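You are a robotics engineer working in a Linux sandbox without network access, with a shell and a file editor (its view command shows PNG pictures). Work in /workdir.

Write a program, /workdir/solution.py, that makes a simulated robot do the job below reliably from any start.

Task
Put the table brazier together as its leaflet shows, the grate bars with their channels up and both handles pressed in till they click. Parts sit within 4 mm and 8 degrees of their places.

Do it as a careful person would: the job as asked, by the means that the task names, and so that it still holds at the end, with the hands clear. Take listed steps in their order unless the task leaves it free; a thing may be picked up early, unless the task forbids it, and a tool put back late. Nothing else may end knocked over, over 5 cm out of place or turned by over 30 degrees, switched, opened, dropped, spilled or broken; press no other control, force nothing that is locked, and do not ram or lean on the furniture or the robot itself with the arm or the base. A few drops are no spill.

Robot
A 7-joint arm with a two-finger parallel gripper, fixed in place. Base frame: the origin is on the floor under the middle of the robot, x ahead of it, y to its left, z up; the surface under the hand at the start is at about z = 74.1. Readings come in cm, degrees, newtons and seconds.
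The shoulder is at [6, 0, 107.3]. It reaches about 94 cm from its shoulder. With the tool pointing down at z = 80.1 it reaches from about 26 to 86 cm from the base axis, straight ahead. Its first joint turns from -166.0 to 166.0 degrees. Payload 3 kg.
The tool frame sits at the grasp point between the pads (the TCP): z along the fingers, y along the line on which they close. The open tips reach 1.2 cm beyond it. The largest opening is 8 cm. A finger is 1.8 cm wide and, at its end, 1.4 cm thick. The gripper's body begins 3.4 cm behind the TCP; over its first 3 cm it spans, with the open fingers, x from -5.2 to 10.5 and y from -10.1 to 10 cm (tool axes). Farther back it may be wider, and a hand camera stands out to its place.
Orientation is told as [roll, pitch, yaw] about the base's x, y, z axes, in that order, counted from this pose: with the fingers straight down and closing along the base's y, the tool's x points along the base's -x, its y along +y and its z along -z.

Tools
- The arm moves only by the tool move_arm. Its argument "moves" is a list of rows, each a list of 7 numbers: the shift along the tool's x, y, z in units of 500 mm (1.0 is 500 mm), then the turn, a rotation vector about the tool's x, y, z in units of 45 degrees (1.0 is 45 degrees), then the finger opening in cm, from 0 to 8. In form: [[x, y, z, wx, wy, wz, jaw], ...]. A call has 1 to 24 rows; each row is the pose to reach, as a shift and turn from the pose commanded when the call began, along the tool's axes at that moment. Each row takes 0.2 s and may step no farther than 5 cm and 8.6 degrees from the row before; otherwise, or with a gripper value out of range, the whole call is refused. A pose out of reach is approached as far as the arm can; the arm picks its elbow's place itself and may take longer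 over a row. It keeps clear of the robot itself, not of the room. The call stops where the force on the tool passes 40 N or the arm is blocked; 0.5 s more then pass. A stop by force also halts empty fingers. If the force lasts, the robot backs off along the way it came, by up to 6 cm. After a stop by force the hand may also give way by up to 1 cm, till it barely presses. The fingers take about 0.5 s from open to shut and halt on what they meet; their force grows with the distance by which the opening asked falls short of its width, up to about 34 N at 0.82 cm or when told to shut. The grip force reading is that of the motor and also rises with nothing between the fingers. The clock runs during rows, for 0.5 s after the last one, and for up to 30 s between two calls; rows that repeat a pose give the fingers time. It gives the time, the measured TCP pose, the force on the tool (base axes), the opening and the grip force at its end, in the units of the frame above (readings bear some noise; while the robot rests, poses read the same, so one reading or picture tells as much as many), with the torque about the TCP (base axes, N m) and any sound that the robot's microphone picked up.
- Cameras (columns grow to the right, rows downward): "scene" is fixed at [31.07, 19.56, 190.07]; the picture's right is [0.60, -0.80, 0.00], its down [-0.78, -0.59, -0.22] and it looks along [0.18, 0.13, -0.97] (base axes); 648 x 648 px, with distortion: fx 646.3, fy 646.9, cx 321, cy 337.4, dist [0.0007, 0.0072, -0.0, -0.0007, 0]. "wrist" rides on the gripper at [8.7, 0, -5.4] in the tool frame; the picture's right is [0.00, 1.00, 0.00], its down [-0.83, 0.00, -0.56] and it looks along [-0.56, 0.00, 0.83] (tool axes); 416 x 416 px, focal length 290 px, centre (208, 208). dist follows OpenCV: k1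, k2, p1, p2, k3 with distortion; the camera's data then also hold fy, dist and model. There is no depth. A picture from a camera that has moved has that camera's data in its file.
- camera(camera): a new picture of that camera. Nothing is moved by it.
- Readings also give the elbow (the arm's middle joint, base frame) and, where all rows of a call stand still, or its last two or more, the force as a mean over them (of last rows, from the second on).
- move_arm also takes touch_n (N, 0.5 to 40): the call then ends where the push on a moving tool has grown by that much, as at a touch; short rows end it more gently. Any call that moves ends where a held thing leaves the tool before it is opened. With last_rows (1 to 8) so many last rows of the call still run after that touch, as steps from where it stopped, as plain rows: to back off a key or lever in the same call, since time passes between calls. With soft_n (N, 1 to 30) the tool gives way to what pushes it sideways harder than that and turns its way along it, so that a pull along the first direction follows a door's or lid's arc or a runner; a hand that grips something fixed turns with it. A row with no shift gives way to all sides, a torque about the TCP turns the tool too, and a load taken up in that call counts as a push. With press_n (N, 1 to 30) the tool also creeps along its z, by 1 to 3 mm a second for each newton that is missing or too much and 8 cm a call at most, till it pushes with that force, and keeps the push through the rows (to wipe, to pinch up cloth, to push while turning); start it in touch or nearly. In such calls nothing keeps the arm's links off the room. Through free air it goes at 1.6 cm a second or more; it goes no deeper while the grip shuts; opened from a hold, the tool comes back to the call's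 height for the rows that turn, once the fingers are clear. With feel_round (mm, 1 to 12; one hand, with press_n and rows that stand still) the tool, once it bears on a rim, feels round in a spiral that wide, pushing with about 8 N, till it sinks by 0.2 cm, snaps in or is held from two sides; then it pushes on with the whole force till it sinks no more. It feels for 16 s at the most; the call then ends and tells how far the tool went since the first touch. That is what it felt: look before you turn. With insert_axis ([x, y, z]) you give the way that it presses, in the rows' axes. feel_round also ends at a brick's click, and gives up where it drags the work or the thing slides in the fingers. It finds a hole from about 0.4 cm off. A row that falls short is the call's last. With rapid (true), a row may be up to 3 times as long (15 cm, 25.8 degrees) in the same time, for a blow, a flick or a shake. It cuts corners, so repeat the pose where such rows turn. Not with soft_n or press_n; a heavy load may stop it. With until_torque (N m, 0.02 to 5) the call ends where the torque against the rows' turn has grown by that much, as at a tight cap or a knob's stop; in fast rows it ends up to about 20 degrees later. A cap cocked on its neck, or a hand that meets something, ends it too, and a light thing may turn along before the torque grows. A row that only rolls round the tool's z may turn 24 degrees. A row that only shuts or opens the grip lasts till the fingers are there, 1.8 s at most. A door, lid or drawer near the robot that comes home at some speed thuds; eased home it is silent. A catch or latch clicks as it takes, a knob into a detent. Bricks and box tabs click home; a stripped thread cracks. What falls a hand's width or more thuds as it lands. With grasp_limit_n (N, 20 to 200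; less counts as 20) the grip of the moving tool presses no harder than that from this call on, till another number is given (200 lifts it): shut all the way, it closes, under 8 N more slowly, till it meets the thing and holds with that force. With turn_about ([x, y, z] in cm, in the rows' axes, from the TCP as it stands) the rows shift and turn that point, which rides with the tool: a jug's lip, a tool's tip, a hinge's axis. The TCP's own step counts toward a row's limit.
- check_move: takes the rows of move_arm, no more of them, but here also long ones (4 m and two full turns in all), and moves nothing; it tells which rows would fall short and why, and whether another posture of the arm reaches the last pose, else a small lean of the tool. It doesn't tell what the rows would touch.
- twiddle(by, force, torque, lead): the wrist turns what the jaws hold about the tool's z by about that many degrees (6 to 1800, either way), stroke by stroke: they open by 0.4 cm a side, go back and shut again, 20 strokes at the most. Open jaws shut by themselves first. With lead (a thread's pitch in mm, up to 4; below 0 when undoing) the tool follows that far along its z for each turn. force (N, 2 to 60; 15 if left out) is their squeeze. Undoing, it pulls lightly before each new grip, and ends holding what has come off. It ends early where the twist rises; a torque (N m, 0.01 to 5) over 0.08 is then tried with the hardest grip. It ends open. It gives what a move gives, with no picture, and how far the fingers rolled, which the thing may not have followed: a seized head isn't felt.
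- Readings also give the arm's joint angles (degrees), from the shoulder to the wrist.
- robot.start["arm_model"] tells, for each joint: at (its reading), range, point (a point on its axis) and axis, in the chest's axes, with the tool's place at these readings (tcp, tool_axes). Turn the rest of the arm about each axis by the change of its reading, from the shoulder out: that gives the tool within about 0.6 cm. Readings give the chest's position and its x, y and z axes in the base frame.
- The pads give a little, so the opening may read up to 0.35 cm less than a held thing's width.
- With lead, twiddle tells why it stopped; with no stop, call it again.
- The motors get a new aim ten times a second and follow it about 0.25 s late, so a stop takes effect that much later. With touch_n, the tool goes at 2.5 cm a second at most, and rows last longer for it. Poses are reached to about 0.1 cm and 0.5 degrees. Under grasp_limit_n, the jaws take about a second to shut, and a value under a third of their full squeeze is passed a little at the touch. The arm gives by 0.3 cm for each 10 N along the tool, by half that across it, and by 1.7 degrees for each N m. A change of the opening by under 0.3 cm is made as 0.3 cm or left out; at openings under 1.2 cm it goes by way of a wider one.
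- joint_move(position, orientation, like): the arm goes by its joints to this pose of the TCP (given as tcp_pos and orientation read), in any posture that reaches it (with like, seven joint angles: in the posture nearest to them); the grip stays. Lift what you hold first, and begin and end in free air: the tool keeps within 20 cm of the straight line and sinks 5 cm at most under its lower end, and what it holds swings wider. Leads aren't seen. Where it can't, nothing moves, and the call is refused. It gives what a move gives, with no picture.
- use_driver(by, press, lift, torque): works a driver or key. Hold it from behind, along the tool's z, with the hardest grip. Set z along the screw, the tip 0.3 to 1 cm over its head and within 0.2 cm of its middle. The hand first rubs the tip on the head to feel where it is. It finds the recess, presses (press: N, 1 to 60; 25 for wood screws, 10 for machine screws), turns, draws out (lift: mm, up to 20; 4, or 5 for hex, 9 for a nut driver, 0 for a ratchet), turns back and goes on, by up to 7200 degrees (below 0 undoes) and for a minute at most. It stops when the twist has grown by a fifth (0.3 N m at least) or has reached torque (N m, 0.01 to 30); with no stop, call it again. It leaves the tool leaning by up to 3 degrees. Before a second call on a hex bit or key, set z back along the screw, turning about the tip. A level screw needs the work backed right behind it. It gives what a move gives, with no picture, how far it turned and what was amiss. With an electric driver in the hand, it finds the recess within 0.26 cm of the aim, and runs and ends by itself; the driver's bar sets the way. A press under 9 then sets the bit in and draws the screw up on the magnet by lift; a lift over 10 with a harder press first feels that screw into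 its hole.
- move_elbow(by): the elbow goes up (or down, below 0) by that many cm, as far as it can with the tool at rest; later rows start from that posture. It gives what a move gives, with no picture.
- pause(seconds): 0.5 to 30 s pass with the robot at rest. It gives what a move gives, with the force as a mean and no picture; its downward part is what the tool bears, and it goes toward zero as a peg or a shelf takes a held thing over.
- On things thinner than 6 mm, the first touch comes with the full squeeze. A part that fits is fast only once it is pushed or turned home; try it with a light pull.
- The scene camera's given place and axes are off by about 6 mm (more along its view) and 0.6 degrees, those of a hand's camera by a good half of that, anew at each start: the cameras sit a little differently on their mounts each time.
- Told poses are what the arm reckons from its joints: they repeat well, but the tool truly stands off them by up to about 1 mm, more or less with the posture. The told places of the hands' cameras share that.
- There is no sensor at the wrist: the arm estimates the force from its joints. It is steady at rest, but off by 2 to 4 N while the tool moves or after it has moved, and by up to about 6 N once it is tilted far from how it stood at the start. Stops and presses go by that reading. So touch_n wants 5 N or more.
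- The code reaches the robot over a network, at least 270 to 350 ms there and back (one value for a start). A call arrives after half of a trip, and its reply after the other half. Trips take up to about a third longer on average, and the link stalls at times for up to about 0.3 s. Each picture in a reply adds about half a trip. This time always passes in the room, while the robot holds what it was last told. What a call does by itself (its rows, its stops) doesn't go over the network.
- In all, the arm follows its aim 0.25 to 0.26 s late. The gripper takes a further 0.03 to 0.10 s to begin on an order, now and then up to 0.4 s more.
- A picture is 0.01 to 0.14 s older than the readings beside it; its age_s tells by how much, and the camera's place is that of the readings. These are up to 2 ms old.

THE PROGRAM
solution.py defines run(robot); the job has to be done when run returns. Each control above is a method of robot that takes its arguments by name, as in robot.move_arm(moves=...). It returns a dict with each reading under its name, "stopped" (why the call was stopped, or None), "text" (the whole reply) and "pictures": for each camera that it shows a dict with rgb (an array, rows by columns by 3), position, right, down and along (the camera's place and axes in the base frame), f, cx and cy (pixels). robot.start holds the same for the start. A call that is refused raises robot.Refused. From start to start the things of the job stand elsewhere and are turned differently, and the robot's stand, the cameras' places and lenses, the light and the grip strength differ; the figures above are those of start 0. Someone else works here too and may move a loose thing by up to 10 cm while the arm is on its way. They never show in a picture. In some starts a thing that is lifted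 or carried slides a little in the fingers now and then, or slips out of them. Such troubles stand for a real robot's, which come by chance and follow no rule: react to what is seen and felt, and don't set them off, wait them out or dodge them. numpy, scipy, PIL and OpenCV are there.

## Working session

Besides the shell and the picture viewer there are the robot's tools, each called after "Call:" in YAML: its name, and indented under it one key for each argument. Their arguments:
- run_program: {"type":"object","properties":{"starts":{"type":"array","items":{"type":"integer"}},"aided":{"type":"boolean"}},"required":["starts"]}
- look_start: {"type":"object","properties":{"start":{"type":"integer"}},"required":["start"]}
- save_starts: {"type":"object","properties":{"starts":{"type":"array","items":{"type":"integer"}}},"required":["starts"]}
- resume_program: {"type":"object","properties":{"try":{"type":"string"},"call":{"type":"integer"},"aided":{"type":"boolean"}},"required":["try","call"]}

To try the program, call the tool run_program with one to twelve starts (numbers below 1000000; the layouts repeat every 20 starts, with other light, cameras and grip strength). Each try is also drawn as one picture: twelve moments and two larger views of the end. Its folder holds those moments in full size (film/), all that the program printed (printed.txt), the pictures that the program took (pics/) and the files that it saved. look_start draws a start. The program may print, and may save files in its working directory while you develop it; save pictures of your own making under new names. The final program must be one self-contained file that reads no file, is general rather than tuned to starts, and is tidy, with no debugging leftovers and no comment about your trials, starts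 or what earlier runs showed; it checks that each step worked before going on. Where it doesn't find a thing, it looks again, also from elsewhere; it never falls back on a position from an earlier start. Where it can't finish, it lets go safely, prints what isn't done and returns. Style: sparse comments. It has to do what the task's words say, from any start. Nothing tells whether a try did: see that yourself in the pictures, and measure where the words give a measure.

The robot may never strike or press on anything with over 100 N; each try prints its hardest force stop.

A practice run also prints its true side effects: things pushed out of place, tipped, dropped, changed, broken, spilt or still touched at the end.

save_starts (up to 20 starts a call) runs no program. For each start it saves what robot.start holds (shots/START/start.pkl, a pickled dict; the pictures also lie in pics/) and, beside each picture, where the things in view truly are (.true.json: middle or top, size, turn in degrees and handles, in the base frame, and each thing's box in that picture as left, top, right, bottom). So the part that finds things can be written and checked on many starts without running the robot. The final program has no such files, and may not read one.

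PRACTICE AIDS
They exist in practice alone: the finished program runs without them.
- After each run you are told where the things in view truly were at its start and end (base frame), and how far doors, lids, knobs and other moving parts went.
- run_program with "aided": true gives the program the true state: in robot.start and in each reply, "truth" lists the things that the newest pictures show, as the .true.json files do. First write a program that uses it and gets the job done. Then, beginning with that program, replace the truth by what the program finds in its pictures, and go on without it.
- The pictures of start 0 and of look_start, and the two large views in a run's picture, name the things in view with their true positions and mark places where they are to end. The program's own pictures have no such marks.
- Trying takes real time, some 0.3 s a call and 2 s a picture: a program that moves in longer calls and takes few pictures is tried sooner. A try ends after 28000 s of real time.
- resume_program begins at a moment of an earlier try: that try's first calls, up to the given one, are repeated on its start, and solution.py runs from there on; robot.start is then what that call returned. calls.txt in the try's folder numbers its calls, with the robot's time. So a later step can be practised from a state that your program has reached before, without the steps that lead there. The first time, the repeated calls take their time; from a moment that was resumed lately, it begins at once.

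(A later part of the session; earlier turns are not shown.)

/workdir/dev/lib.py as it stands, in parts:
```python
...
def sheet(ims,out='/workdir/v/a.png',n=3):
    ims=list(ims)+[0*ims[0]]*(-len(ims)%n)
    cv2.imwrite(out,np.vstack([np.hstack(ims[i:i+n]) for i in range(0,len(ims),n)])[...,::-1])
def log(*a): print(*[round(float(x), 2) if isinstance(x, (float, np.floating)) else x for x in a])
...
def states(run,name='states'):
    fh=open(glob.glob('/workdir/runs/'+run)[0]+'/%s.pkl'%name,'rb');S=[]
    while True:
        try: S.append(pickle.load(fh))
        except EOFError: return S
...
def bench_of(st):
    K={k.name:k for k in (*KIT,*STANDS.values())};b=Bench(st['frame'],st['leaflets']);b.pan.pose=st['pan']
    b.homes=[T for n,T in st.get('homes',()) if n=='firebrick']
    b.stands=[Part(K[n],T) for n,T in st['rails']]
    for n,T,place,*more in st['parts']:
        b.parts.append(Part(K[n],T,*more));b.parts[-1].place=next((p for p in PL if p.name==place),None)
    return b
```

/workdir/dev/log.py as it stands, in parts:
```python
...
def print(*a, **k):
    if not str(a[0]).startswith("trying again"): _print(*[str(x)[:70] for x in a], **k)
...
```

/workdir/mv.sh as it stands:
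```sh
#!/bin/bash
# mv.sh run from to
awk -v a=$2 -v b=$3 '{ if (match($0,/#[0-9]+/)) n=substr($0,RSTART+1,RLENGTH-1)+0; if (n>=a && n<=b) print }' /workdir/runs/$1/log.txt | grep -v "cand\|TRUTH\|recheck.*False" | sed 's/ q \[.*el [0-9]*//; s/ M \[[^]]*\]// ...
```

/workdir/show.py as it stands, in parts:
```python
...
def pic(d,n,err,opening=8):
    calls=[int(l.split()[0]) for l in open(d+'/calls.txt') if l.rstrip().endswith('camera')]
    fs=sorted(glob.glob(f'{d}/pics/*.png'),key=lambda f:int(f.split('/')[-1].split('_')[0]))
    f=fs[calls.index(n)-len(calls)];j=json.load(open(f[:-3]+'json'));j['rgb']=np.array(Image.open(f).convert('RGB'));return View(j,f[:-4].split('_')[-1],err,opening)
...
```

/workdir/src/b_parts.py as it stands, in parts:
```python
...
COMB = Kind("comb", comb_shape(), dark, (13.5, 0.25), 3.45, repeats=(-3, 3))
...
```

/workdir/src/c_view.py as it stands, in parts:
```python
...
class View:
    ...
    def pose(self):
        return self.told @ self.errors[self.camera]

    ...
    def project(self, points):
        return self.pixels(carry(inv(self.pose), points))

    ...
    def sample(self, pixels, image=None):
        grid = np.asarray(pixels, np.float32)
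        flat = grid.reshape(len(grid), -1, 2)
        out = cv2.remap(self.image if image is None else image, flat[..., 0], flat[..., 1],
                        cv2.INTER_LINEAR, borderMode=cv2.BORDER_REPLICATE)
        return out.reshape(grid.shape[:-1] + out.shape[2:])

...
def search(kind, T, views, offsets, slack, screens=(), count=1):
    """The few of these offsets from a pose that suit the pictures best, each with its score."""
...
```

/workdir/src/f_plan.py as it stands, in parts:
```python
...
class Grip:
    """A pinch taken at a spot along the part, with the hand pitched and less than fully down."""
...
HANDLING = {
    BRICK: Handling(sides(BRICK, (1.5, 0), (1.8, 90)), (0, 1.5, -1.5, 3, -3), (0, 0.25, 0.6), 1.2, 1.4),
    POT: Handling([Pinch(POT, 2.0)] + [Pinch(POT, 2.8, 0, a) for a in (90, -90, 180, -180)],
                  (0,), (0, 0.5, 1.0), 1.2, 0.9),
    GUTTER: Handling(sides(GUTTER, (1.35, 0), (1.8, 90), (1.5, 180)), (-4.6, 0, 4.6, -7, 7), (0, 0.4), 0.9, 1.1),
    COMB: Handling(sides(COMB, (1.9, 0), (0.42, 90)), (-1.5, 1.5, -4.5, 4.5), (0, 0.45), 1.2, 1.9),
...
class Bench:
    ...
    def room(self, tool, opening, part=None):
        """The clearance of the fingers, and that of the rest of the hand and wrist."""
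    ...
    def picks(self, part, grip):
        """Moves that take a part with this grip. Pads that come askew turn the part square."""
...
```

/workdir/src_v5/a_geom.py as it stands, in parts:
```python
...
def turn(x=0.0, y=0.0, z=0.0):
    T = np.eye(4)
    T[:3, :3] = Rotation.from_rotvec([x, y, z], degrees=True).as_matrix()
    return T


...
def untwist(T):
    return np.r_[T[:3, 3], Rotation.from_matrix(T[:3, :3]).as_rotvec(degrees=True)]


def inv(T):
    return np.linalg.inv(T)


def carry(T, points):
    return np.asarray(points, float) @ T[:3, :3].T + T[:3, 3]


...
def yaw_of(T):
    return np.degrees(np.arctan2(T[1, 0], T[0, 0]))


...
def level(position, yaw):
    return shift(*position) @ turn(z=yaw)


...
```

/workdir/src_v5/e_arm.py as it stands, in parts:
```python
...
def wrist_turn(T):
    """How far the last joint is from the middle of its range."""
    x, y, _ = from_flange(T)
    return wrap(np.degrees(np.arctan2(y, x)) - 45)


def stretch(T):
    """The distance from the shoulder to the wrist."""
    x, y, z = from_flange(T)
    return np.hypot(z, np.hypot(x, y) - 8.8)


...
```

View /workdir/v/a.png

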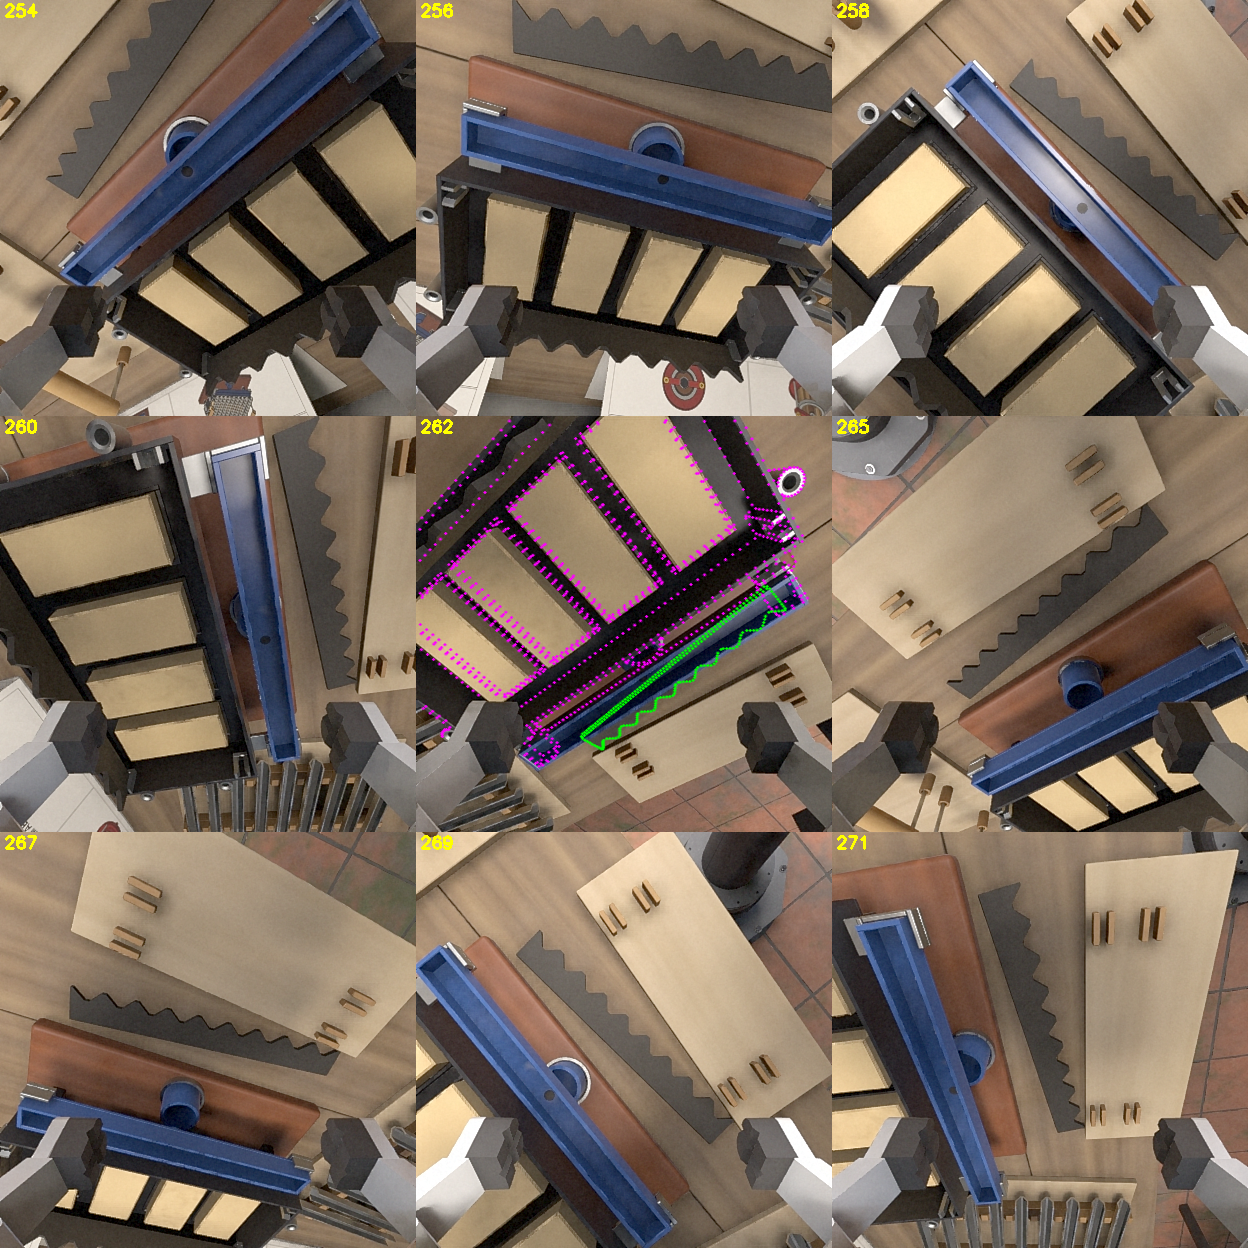

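```bash
cd /workdir && echo 86; ./mv.sh 037_start86 64 68; ./mv.sh 037_start86 357 361; echo 94; ./mv.sh 037_start94 411 414; grep "mv#41[34]" runs/037_start94/log.txt | sed 's/.* q / q /' | cut -c1-400; echo 89; grep "stock\|NOTE\|MISHAP" runs/037_start89/log.txt | grep -v "grate bar" | cut -c1-70 | tr '\n' ';' | sed 's/  */ /g'
```

```text
86
 mv#64 t139.2 n4 [73.6 9.85 83.91] [-8. 0.1 -4.1] F [1.3 0. -1.1] jaw 0.0 4.38 30.6 
 mv#65 t140.2 n1 [73.53 9.78 83.43] [-8. 0.4 -4.4] F [-0.7 -0.2 0.5] jaw 0.0 4.38 30.3 
 mv#66 t142.7 n8 [73.57 9.79 81.74] [-7.9 0.3 -4.5] F [0.3 -1.3 -0.8] jaw 0.0 4.38 30.0 {'touch_n': 6} stopped in row 8: the force on the tool passed its limit at 40 N (t
seated -0.03 [0.3 -1.3 -0.8]
 mv#67 t144.2 n1 [73.57 9.83 81.73] [-8. 0.4 -4.4] F [0.6 -0.3 -4.8] jaw 0.0 4.38 30.2 
 mv#68 t145.4 n2 [73.58 9.79 81.74] [-8. 0.4 -4.4] F [0.6 -0.4 -3.3] jaw 4.65 4.68 0.1 
 #357 refit grate bar moved [-0.03 0.03 -0.04 0.08 0.12 0.02] support 0.63 err [-0.01 0.07 -0.03] tilt 0.14 0
 lean 13.46 wrist 11.6 70.3 2.24 [-0.13 1.16]
 mv#358 t707.9 n4 [73.24 47.34 78.8 ] [-12.1 -6. 92.9] F [1.4 -2.1 0.4] jaw 2.24 2.27 0.0 
 mv#359 t709.6 n5 [73.53 47.44 77.84] [-12.1 -6. 92.9] F [-0.5 -2.1 1.5] jaw 2.24 2.27 0.1 {'touch_n': 7} stopped in row 5: touch
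 mv#360 t710.8 n2 [73.46 47.42 77.89] [-12.1 -6. 92.9] F [-0.1 -2.4 1. ] jaw 2.24 2.27 0.1 
 mv#361 t712.4 n4 [72.97 47.39 79.7 ] [-12.2 -6. 93.4] F [0.4 -1.1 -0.7] jaw 2.24 2.27 0.1 
MISHAP the fingers did not get round the grate bar
94
 mv#411 t897.7 n13 [59.66 58.16 80.45] [-0.3 -12.1 57. ] F [1.3 0. 2.9] jaw 0.5 0.53 0.2 
 mv#412 t901.8 n16 [59.65 58.17 76.62] [-0.3 -12. 57. ] F [-0.4 -1.1 4.5] jaw 0.5 0.53 0.0 {'touch_n': 6} stopped in row 16: touch
 mv#413 t907.4 n24 [55.87 58.6 76.63] [-0.1 -12.2 56.9] F [5.5 -1.4 14.3] jaw 0.5 0.46 0.1 {'press_n': 12} 
 mv#414 t908.9 n7 [55.63 58.51 76.62] [-0.1 -11.6 57. ] F [0.3 -1.8 1.5] jaw 0.5 0.53 0.0 stopped in row 3: the force on the tool passed its limit at 40 N (the 
MISHAP the hand met something on its way
 q [ 56  59  -8  77  14  33 -16] el 117 {'press_n': 12}  
 q [ 56  59  -8  77  14  34 -16] el 117  stopped in row 3: the force on the tool passed its limit at 40 N (the  {'stops so far': '1, the hardest at 40 N'}
89
stock firebrick 0.85 [39.41 6.65 0.82] 8.97;stock firebrick 0.84 [ 33.37 -19.8 0.87] 0.69;stock firebrick 0.81 [ 32.5 -10.16 0.94] 1.31;stock grease pot 0.72 [ 19.87 -21.23 1.01] 0.94;stock gutter 0.7 [ -0.35 -24.26 0.48] 22.49;stock comb 0.69 [ 0.02 -17.17 0.9 ] 0.9;stock comb 0.64 [ 0.03 -13.38 0.97] 1.04;stock handle 0.61 [22.03 -8.82 0.89] 0.29;stock handle 0.55 [22.03 2.68 0.89] 0.28;NOTE survey;stock firebrick 0.85 [ 33.35 -19.81 0.89] 1.09;stock firebrick 0.85 [39.38 6.63 0.84] 9.22;stock firebrick 0.79 [ 32.53 -10.17 0.86] 1.37;stock grease pot 0.72 [ 19.85 -21.24 1.02] 0.54;stock gutter 0.71 [ -0.36 -24.25 0.51] 22.7;stock comb 0.7 [ 0.02 -17.19 0.91] 0.74;stock comb 0.63 [ 0.03 -13.39 0.97] 1.09;stock handle 0.61 [22.03 -8.83 0.89] 0.2;stock handle 0.55 [22.01 2.67 0.88] 0.21;NOTE sign firebrick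 0.83;NOTE found 0.83 [33. -3. 2.] 2 ;NOTE review;MISHAP the fingers did not get round the firebrick;NOTE review;NOTE sign firebrick 0.99;NOTE found 0.99 [27. 2. 2.] 0 ;NOTE unsure firebrick False;NOTE pull comb [-6.87 0.81 -0. ] 0.0;NOTE survey;stock comb 0.71 [ 0.08 -23.37 0.89] 0.09;stock comb 0.71 [ 0.01 -19.51 0.89] 0.46;stock handle 0.68 [22.04 -8.8 0.9 ] 0.25;NOTE sign handle 0.99;NOTE found 1.0 [22. 3. 5.] 143 ;NOTE review;NOTE lay [ 30. -22. 2.] 85 lean 34;NOTE review;NOTE sign handle 0.95;NOTE found 0.95 [ 34. -20. 2.] 84 ;
```

```bash
cd /workdir && grep -n "stray\|cand handle" runs/037_start89/log.txt | cut -c1-150 | head -30; grep "cand firebrick" runs/037_start89/log.txt | head -10;  ./mv.sh 037_start89 75 80; python3 show.py 037_start89 9 11 64 261 497 528
```

```text
55:   cand handle 0.62 0.65 0.61 [22.  -8.8 -0. ] 0
56:   cand handle 0.56 0.28 0.25 [ -0.9 -26.7   0.1] 2
57:   cand handle 0.54 0.62 0.55 [22.   2.7 -0. ] 0
58:   cand handle 0.53 0.63 0.54 [22.   2.7 -0. ] 0
59:   cand handle 0.52 0.37 0.32 [-29.2  10.   -0.1] 1
60:   cand handle 0.51 0.34 0.29 [35.1 17.1 -0.2] 1
61:   cand handle 0.51 0.32 0.27 [-32.1 -12.1  -0.2] 3
62:   cand handle 0.5 0.62 0.53 [22.   2.7 -0. ] 0
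63:   cand handle 0.5 0.37 0.32 [-29.1  10.1  -0.3] 1
64:   cand handle 0.49 0.36 0.12 [34.9 17.8 -1.1] 6
65:   cand handle 0.49 0.32 0.23 [-32.3 -15.2   0.5] 1
66:   cand handle 0.48 0.14 0.11 [35.9 -0.6 -0.3] 2
139:   cand handle 0.62 0.66 0.61 [22.  -8.8 -0. ] 0
140:   cand handle 0.56 0.27 0.24 [ -1.4 -26.7   0.1] 2
141:   cand handle 0.53 0.63 0.55 [22.   2.7 -0. ] 0
142:   cand handle 0.51 0.36 0.3 [-30.   10.3  -0.1] 0
143:   cand handle 0.51 0.36 0.31 [-29.1   9.9  -0.1] 3
144:   cand handle 0.5 0.23 0.19 [-18.3   2.2  -0.3] 2
169: #64 stray firebrick moved [ 0.  0.  0.  0. -0.  0.] support 0.83 err [ 0.13 -0.07 -0.01] tilt 1.63 0
212: #92 stray firebrick moved [ 0.  0. -0. -0. -0.  0.] support 0.99 err [-0.14 -0.   -0.1 ] tilt 0.44 0
438:   cand handle 0.71 0.68 0.68 [22.  -8.8  0. ] 0
439:   cand handle 0.51 0.38 0.32 [-29.1  10.1  -0.2] 1
440:   cand handle 0.5 0.37 0.15 [34.9 17.6 -1.1] 7
441:   cand handle 0.49 0.24 0.2 [-38.2  -5.2   0. ] 1
442:   cand handle 0.49 0.35 0.29 [-30.3  10.5   0.1] 2
443:   cand handle 0.48 0.25 0.21 [-34.6  -4.8   0.1] 2
444:   cand handle 0.47 0.34 0.28 [-33.1  -5.3   0.1] 1
445:   cand handle 0.45 0.25 0.2 [-35.8   2.6  -0.3] 3
446:   cand handle 0.45 0.33 0.27 [-30.9  -2.6  -0.2] 2
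447:   cand handle 0.44 0.32 0.26 [-33.6 -11.5  -0. ] 2
   cand firebrick 0.94 0.85 0.85 [39.4  6.7 -0.1] 9
   cand firebrick 0.85 0.84 0.84 [ 33.4 -19.8  -0. ] 1
   cand firebrick 0.85 0.81 0.81 [ 32.5 -10.2   0. ] 1
   cand firebrick 0.76 0.38 0.37 [  9.1 -20.9  -0.5] 13
   cand firebrick 0.76 0.57 0.57 [-25.9   4.4  -0.2] 2
   cand firebrick 0.75 0.65 0.65 [-26.6  11.9   0.1] 4
   cand firebrick 0.93 0.85 0.85 [39.4  6.6 -0.1] 9
   cand firebrick 0.85 0.85 0.85 [ 33.3 -19.8  -0. ] 1
   cand firebrick 0.85 0.79 0.79 [ 32.5 -10.2  -0. ] 1
   cand firebrick 0.76 0.38 0.38 [  9.5 -20.9  -0.3] 12
 #75 pan pan moved [-0.03 -0.04 -0. -0. 0. -0.06] support 0.55 err [0.1 0.04 -0.1 ] tilt 0.01 0
 recheck firebrick 0.75 0.73 True None
===== firebrick 1
plan 3.8 [0. 0.] [0. 0.7 -0. ]
 lean 0.28 wrist 73.57 57.79 5.6 [0.96 2.53]
 mv#76 t217.3 n6 [59.77 -37.83 79.75] [-0.2 0.3 83.4] F [1.2 -1.1 -0.4] jaw 5.6 5.61 0.0 
 mv#77 t218.9 n4 [59.69 -37.89 78.19] [-0.1 0.3 83.5] F [1.1 -0.4 -0.4] jaw 5.6 5.61 0.0 
 mv#78 t220.4 n5 [59.64 -37.84 77.62] [-0.2 0.3 83.5] F [0.4 -1.2 -1.6] jaw 5.6 5.61 0.0 {'touch_n': 7} stopped in row 3: touch
 mv#79 t221.6 n2 [59.65 -37.84 77.63] [-0.2 0.3 83.5] F [0.4 -1.2 -1.6] jaw 5.6 5.61 0.0 
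 mv#80 t223.3 n4 [59.77 -37.81 79.24] [0.3 0.4 83.5] F [1.1 -1.6 -1.4] jaw 5.6 5.61 0.1 
MISHAP the fingers did not get round the firebrick
```

View /workdir/v/a.png

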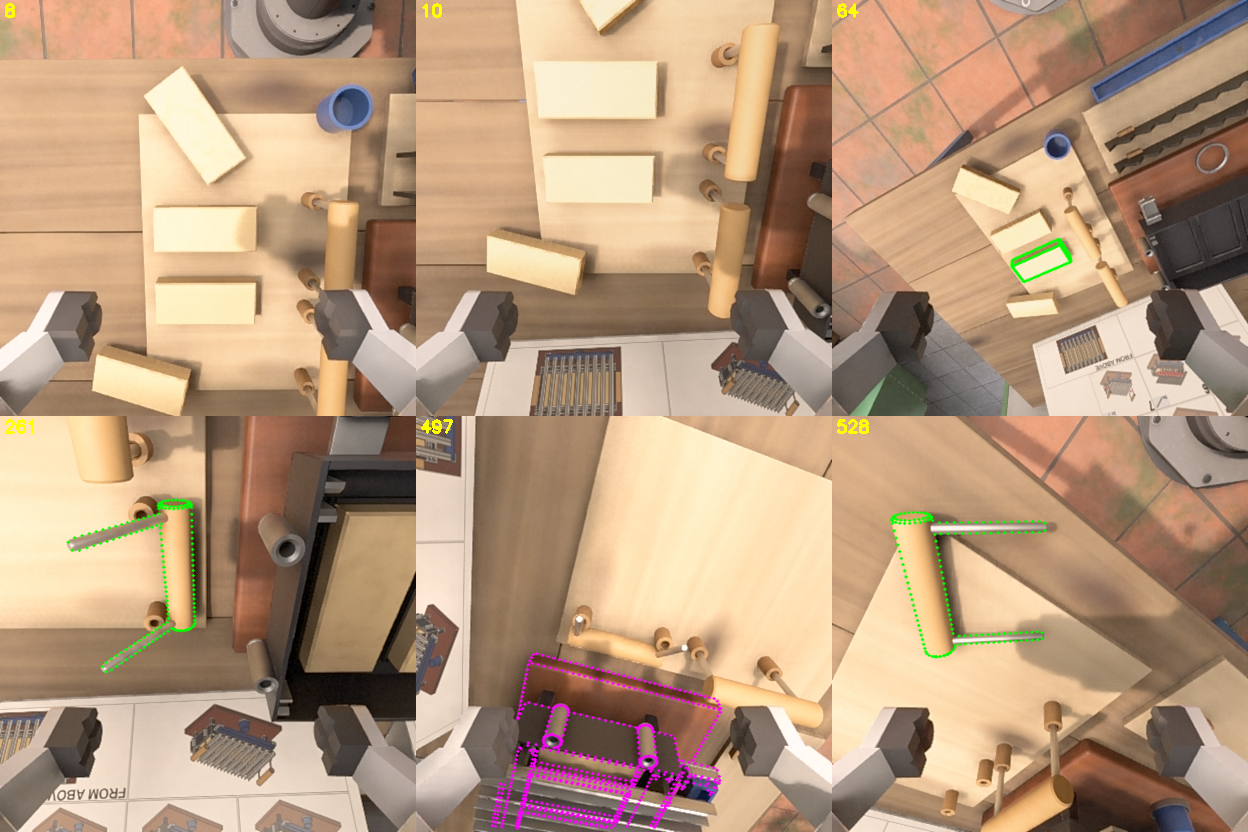

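```bash
cd /workdir && cat dev/drop.py; python3 - <<'E'
import re,glob
import numpy as np
Q={}
for f in glob.glob('/workdir/runs/03[2-7]*/log.txt')+glob.glob('/workdir/runs/02[5-9]*/log.txt'):
    L=open(f).read().splitlines();cur=''
    for i,l in enumerate(L):
        if l.startswith('====='): cur=l[6:].strip(' 0123456789')
        if l.startswith('seated') and 'wrig' not in l:
            m=re.search(r'F \[(.*?)\]',L[i-2])
            if m: Q.setdefault(cur,[]).append(float(m.group(1).split()[2]))
for k in Q: print(k,len(Q[k]),np.mean(Q[k]).round(2),np.std(Q[k]).round(2))
E
cat > t46.py <<'E'
exec(open('dev/lib.py').read())
st=[s for s in states('037_start81') if s['n']==262][-1];b=bench_of(st)
c=next(p for p in b.parts if p.stray);P=inv(b.pan.pose);print(untwist(P@c.pose),[ (s.kind.name,carry(P,s.pose[:3,3]).round(1).tolist()) for s in b.stands if s.kind.name!='rack'])
res=[]
for pinch in HANDLING[COMB].pinches[1:]:
  for spot in (-13,-10.5,-7.5,7.5,10.5,13):
    for pitch in (-60,-52,-45,-36,-28,28,36,45,52,60):
        for m in b.picks(c,Grip(pinch,spot,pitch,0)):
            r=b.room(m.tool,m.opening,c);res.append((round(r[1],2),round(r[0],2),spot,pitch,carry(P,m.tool[:3,3]).round(1).tolist(),round(wrist_turn(m.tool)),round(stretch(m.tool))))
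for r in sorted(res)[::-2][:14]: print(*r)
E
python3 t46.py
```

```text
# harness: lets go of the held part somewhere on its way, to practise the recovery
RNG = None
DROPS = {"left": None}
_send, _pick = Arm.send, Job.pick
def pick(self, part, grip):
    global RNG
    DROPS["job"] = self
    RNG = RNG or np.random.default_rng(int(self.robot.start["pictures"]["wrist"]["rgb"].sum()) if self.robot.start.get("pictures") else 1)
    DROPS["left"] = RNG.integers(8, 24) if RNG.random() < CHANCE[part.kind] and not part.stray else None
    return _pick(self, part, grip)
def send(self, poses, jaws=None, **options):
    job = DROPS.get("job")
    if job and job.held and DROPS["left"] is not None and not jaws and not options:
        k = DROPS["left"]
        if k < len(poses):
            DROPS["left"] = None
            poses = (list(poses) + [poses[-1]] * 3)[:k + 3]
            _send(self, poses, [self.jaw] * k + [min(8, self.opening + 0.6)] * 3)
            log("NOTE DROP", job.held.kind.name, carry(inv(job.bench.pan.pose), poses[k][:3, 3]).round())
            raise Slip("the part slipped out of the fingers")
        DROPS["left"] -= len(poses)
    elif job and job.held and options: DROPS["left"] = None
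    return _send(self, poses, jaws, **options)
Arm.send, Job.pick = send, pick
CHANCE = {BRICK: .0, POT: .3, GUTTER: .0, COMB: .0, BAR: .3, HANDLE: .6}
firebrick 116 -1.16 1.04
grease pot 29 0.02 1.23
gutter 31 -1.05 1.14
comb 52 -2.62 1.28
grate bar 203 -0.57 1.35
handle 41 -0.18 1.48
[  -0.56  -13.1     0.58   -7.65  131.56 -115.84] [('blocks', [-1.1, -23.9, 0.9]), ('blocks', [-0.8, -20.1, 0.9]), ('pegs', [27.2, -8.9, 0.9]), ('pegs', [27.7, 2.6, 0.9])]
```

```bash
cd /workdir && python3 - <<'E'
import re,glob,collections
C=collections.Counter();N=collections.Counter();runs=0;seen=set()
for f in sorted(glob.glob('/workdir/runs/*/log.txt')):
    L=open(f).read().splitlines();cur='';d=f.split('/')[-2]
    if not any(l.startswith('=====') for l in L): continue
    runs+=1
    for i,l in enumerate(L):
        if l.startswith('====='): cur=l[6:].strip(' 0123456789');N[cur]+=1
        if 'left the tool' in l and 'jaw 0.0' in l:
            k=(d.split('_')[1],cur,l.split()[0])
            if k in seen: continue
            seen.add(k);C[cur]+=1;print(d,cur,next((x[11:60] for x in L[i:i+80] if x.startswith('NOTE found')),''))
print(runs,C,N)
E
python3 - <<'E'
import cv2,numpy as np
ims=[]
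for s in range(20):
    im=cv2.imread(f'/workdir/shots/{s}/pics/000_scene.png');ims.append(cv2.resize(im,(300,300),interpolation=cv2.INTER_AREA))
cv2.imwrite('/workdir/v/a.png',np.vstack([np.hstack(ims[i:i+5]) for i in range(0,20,5)]))
E
```

```text
010_start7 firebrick 
011_start25 firebrick 
015_start40 firebrick 
015_start7 comb 
020_start25 firebrick 
020_start40 comb 
020_start7 comb 
023_start63 grate bar 
023_start66 firebrick 
026_start25 handle 
028_start13 comb 0.75 [  0. -11.   2.] 20 
036_start82 grate bar 0.87 [-18. -11.   1.] 46 
036_start87 firebrick 1.16 [29.  9.  2.] 0 
036_start87 grate bar 1.14 [-35.  -8.   3.] 0 
037_start81 firebrick 1.22 [ 32. -19.   2.] 0 
037_start81 firebrick 1.52 [36.  9.  2.] 9 
037_start81 comb 1.27 [ -0. -15.   0.] 97 
037_start95 grease pot 1.73 [ 22. -19.   3.] 0 
037_start98 handle 1.27 [22.  3.  5.] 5 
74 Counter({'firebrick': 8, 'comb': 5, 'grate bar': 3, 'handle': 2, 'grease pot': 1}) Counter({'grate bar': 446, 'firebrick': 280, 'comb': 130, 'handle': 114, 'grease pot': 71, 'gutter': 71})
```

View /workdir/v/a.png

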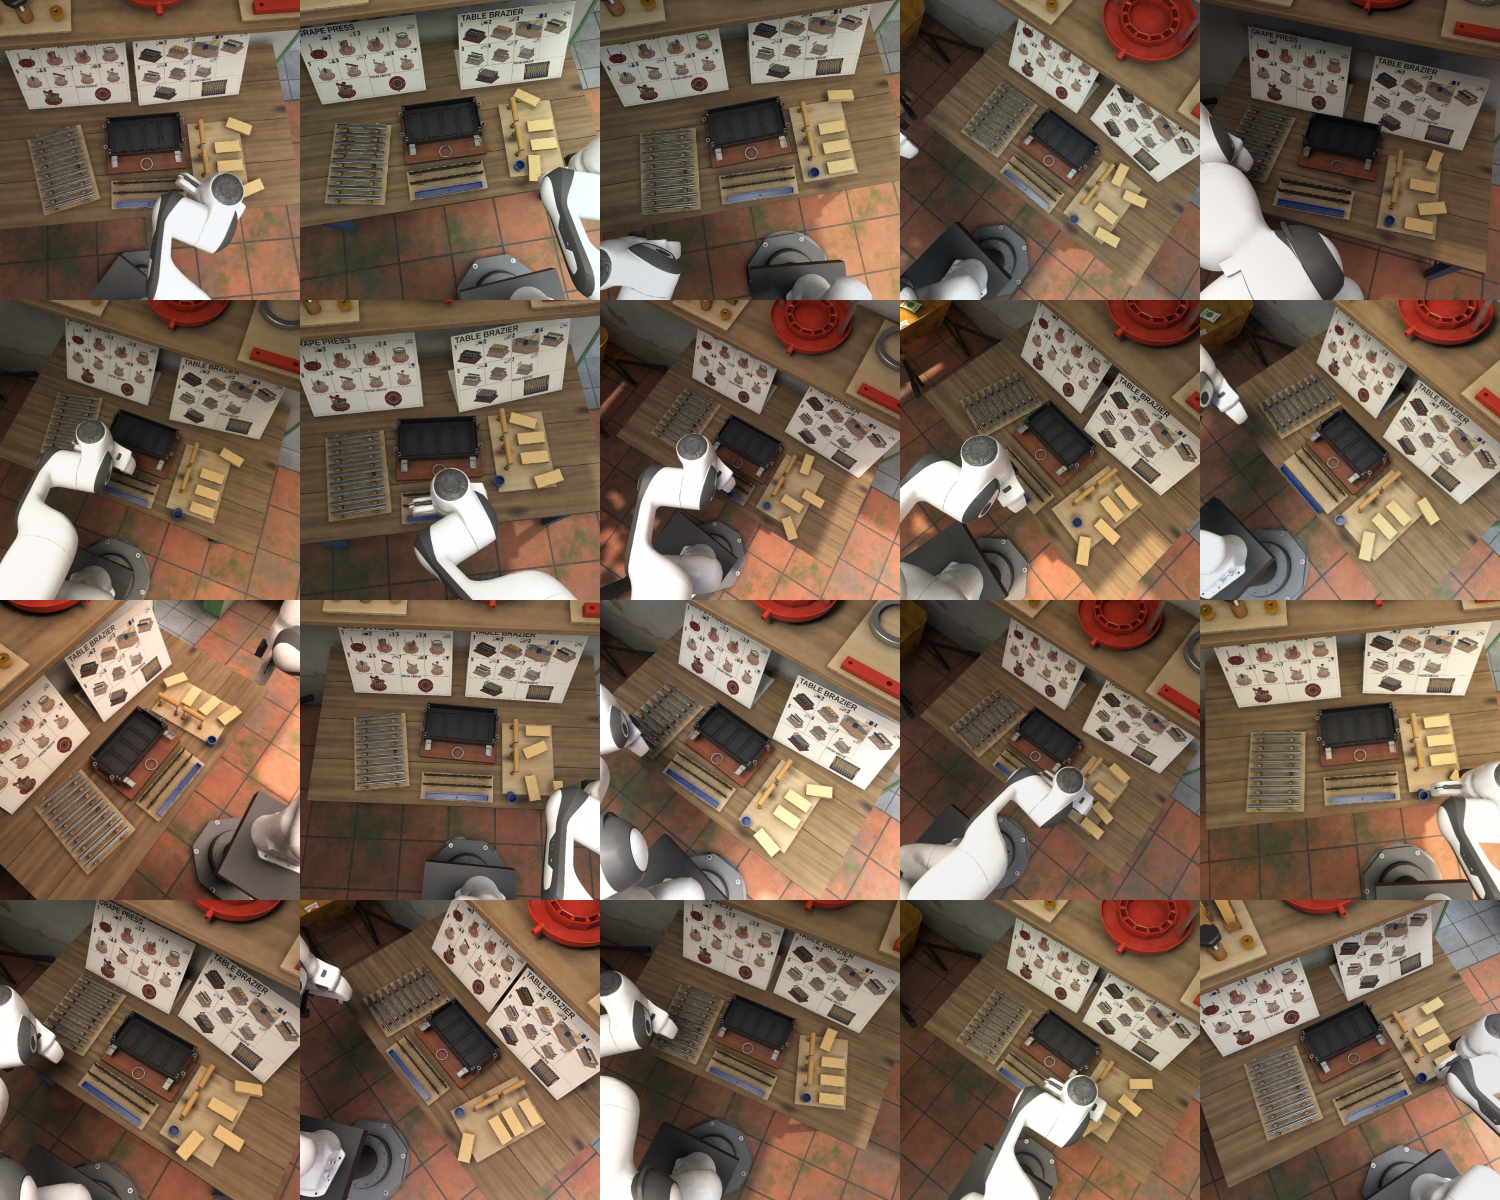

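```bash
cd /workdir && cat > t47.py <<'E'
exec(open('/workdir/show.py').read().split("if __name__")[0])
o={}
for run in sorted(glob.glob('runs/0[23]*')):
    try: st=states(run[5:])[0]
    except Exception: continue
    x,y=st['leaflets'];o[int(run.split('start')[1])%20]=float(y[abs(x)<16].min())
print(sorted(o.items()))
ims=[]
for run,ns in(('037_start81',(267,269,271)),):
    d='/workdir/runs/'+run;st=[s for s in states(run) if s['n']==262][-1];b=bench_of(st)
    S=[s for s in b.stands if s.kind.name=='blocks'][1].pose;S=level(S[:3,3],yaw_of(S))
    if S[:3,1]@b.pan.pose[:3,1]<0: S=S@turn(z=180)
    for n in ns:
        v=pic(d,n,st['errors']);X,Y=np.meshgrid(np.arange(-20,20,.04),np.arange(5,-13,-.04))
        im=v.sample(v.project(carry(S,np.dstack([X,Y,0*X])))).astype(np.uint8).copy()
        for x in range(-20,20,5): im[::4,int((x+20)*25)]=(255,0,0)
        for y in range(-12,5,2): im[int((5-y)*25),::4]=(255,0,0)
        ims.append(im)
sheet(ims[1:],n=1)
E
python3 t47.py
```

```text
[(0, 20.5), (1, 19.0), (2, 20.5), (3, 23.0), (4, 21.5), (5, 19.5), (6, 18.5), (7, 19.5), (8, 22.0), (9, 21.0), (10, 20.5), (11, 18.0), (12, 17.5), (13, 21.5), (14, 18.0), (15, 20.0), (16, 22.5), (17, 22.0), (18, 20.0), (19, 22.5)]
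```

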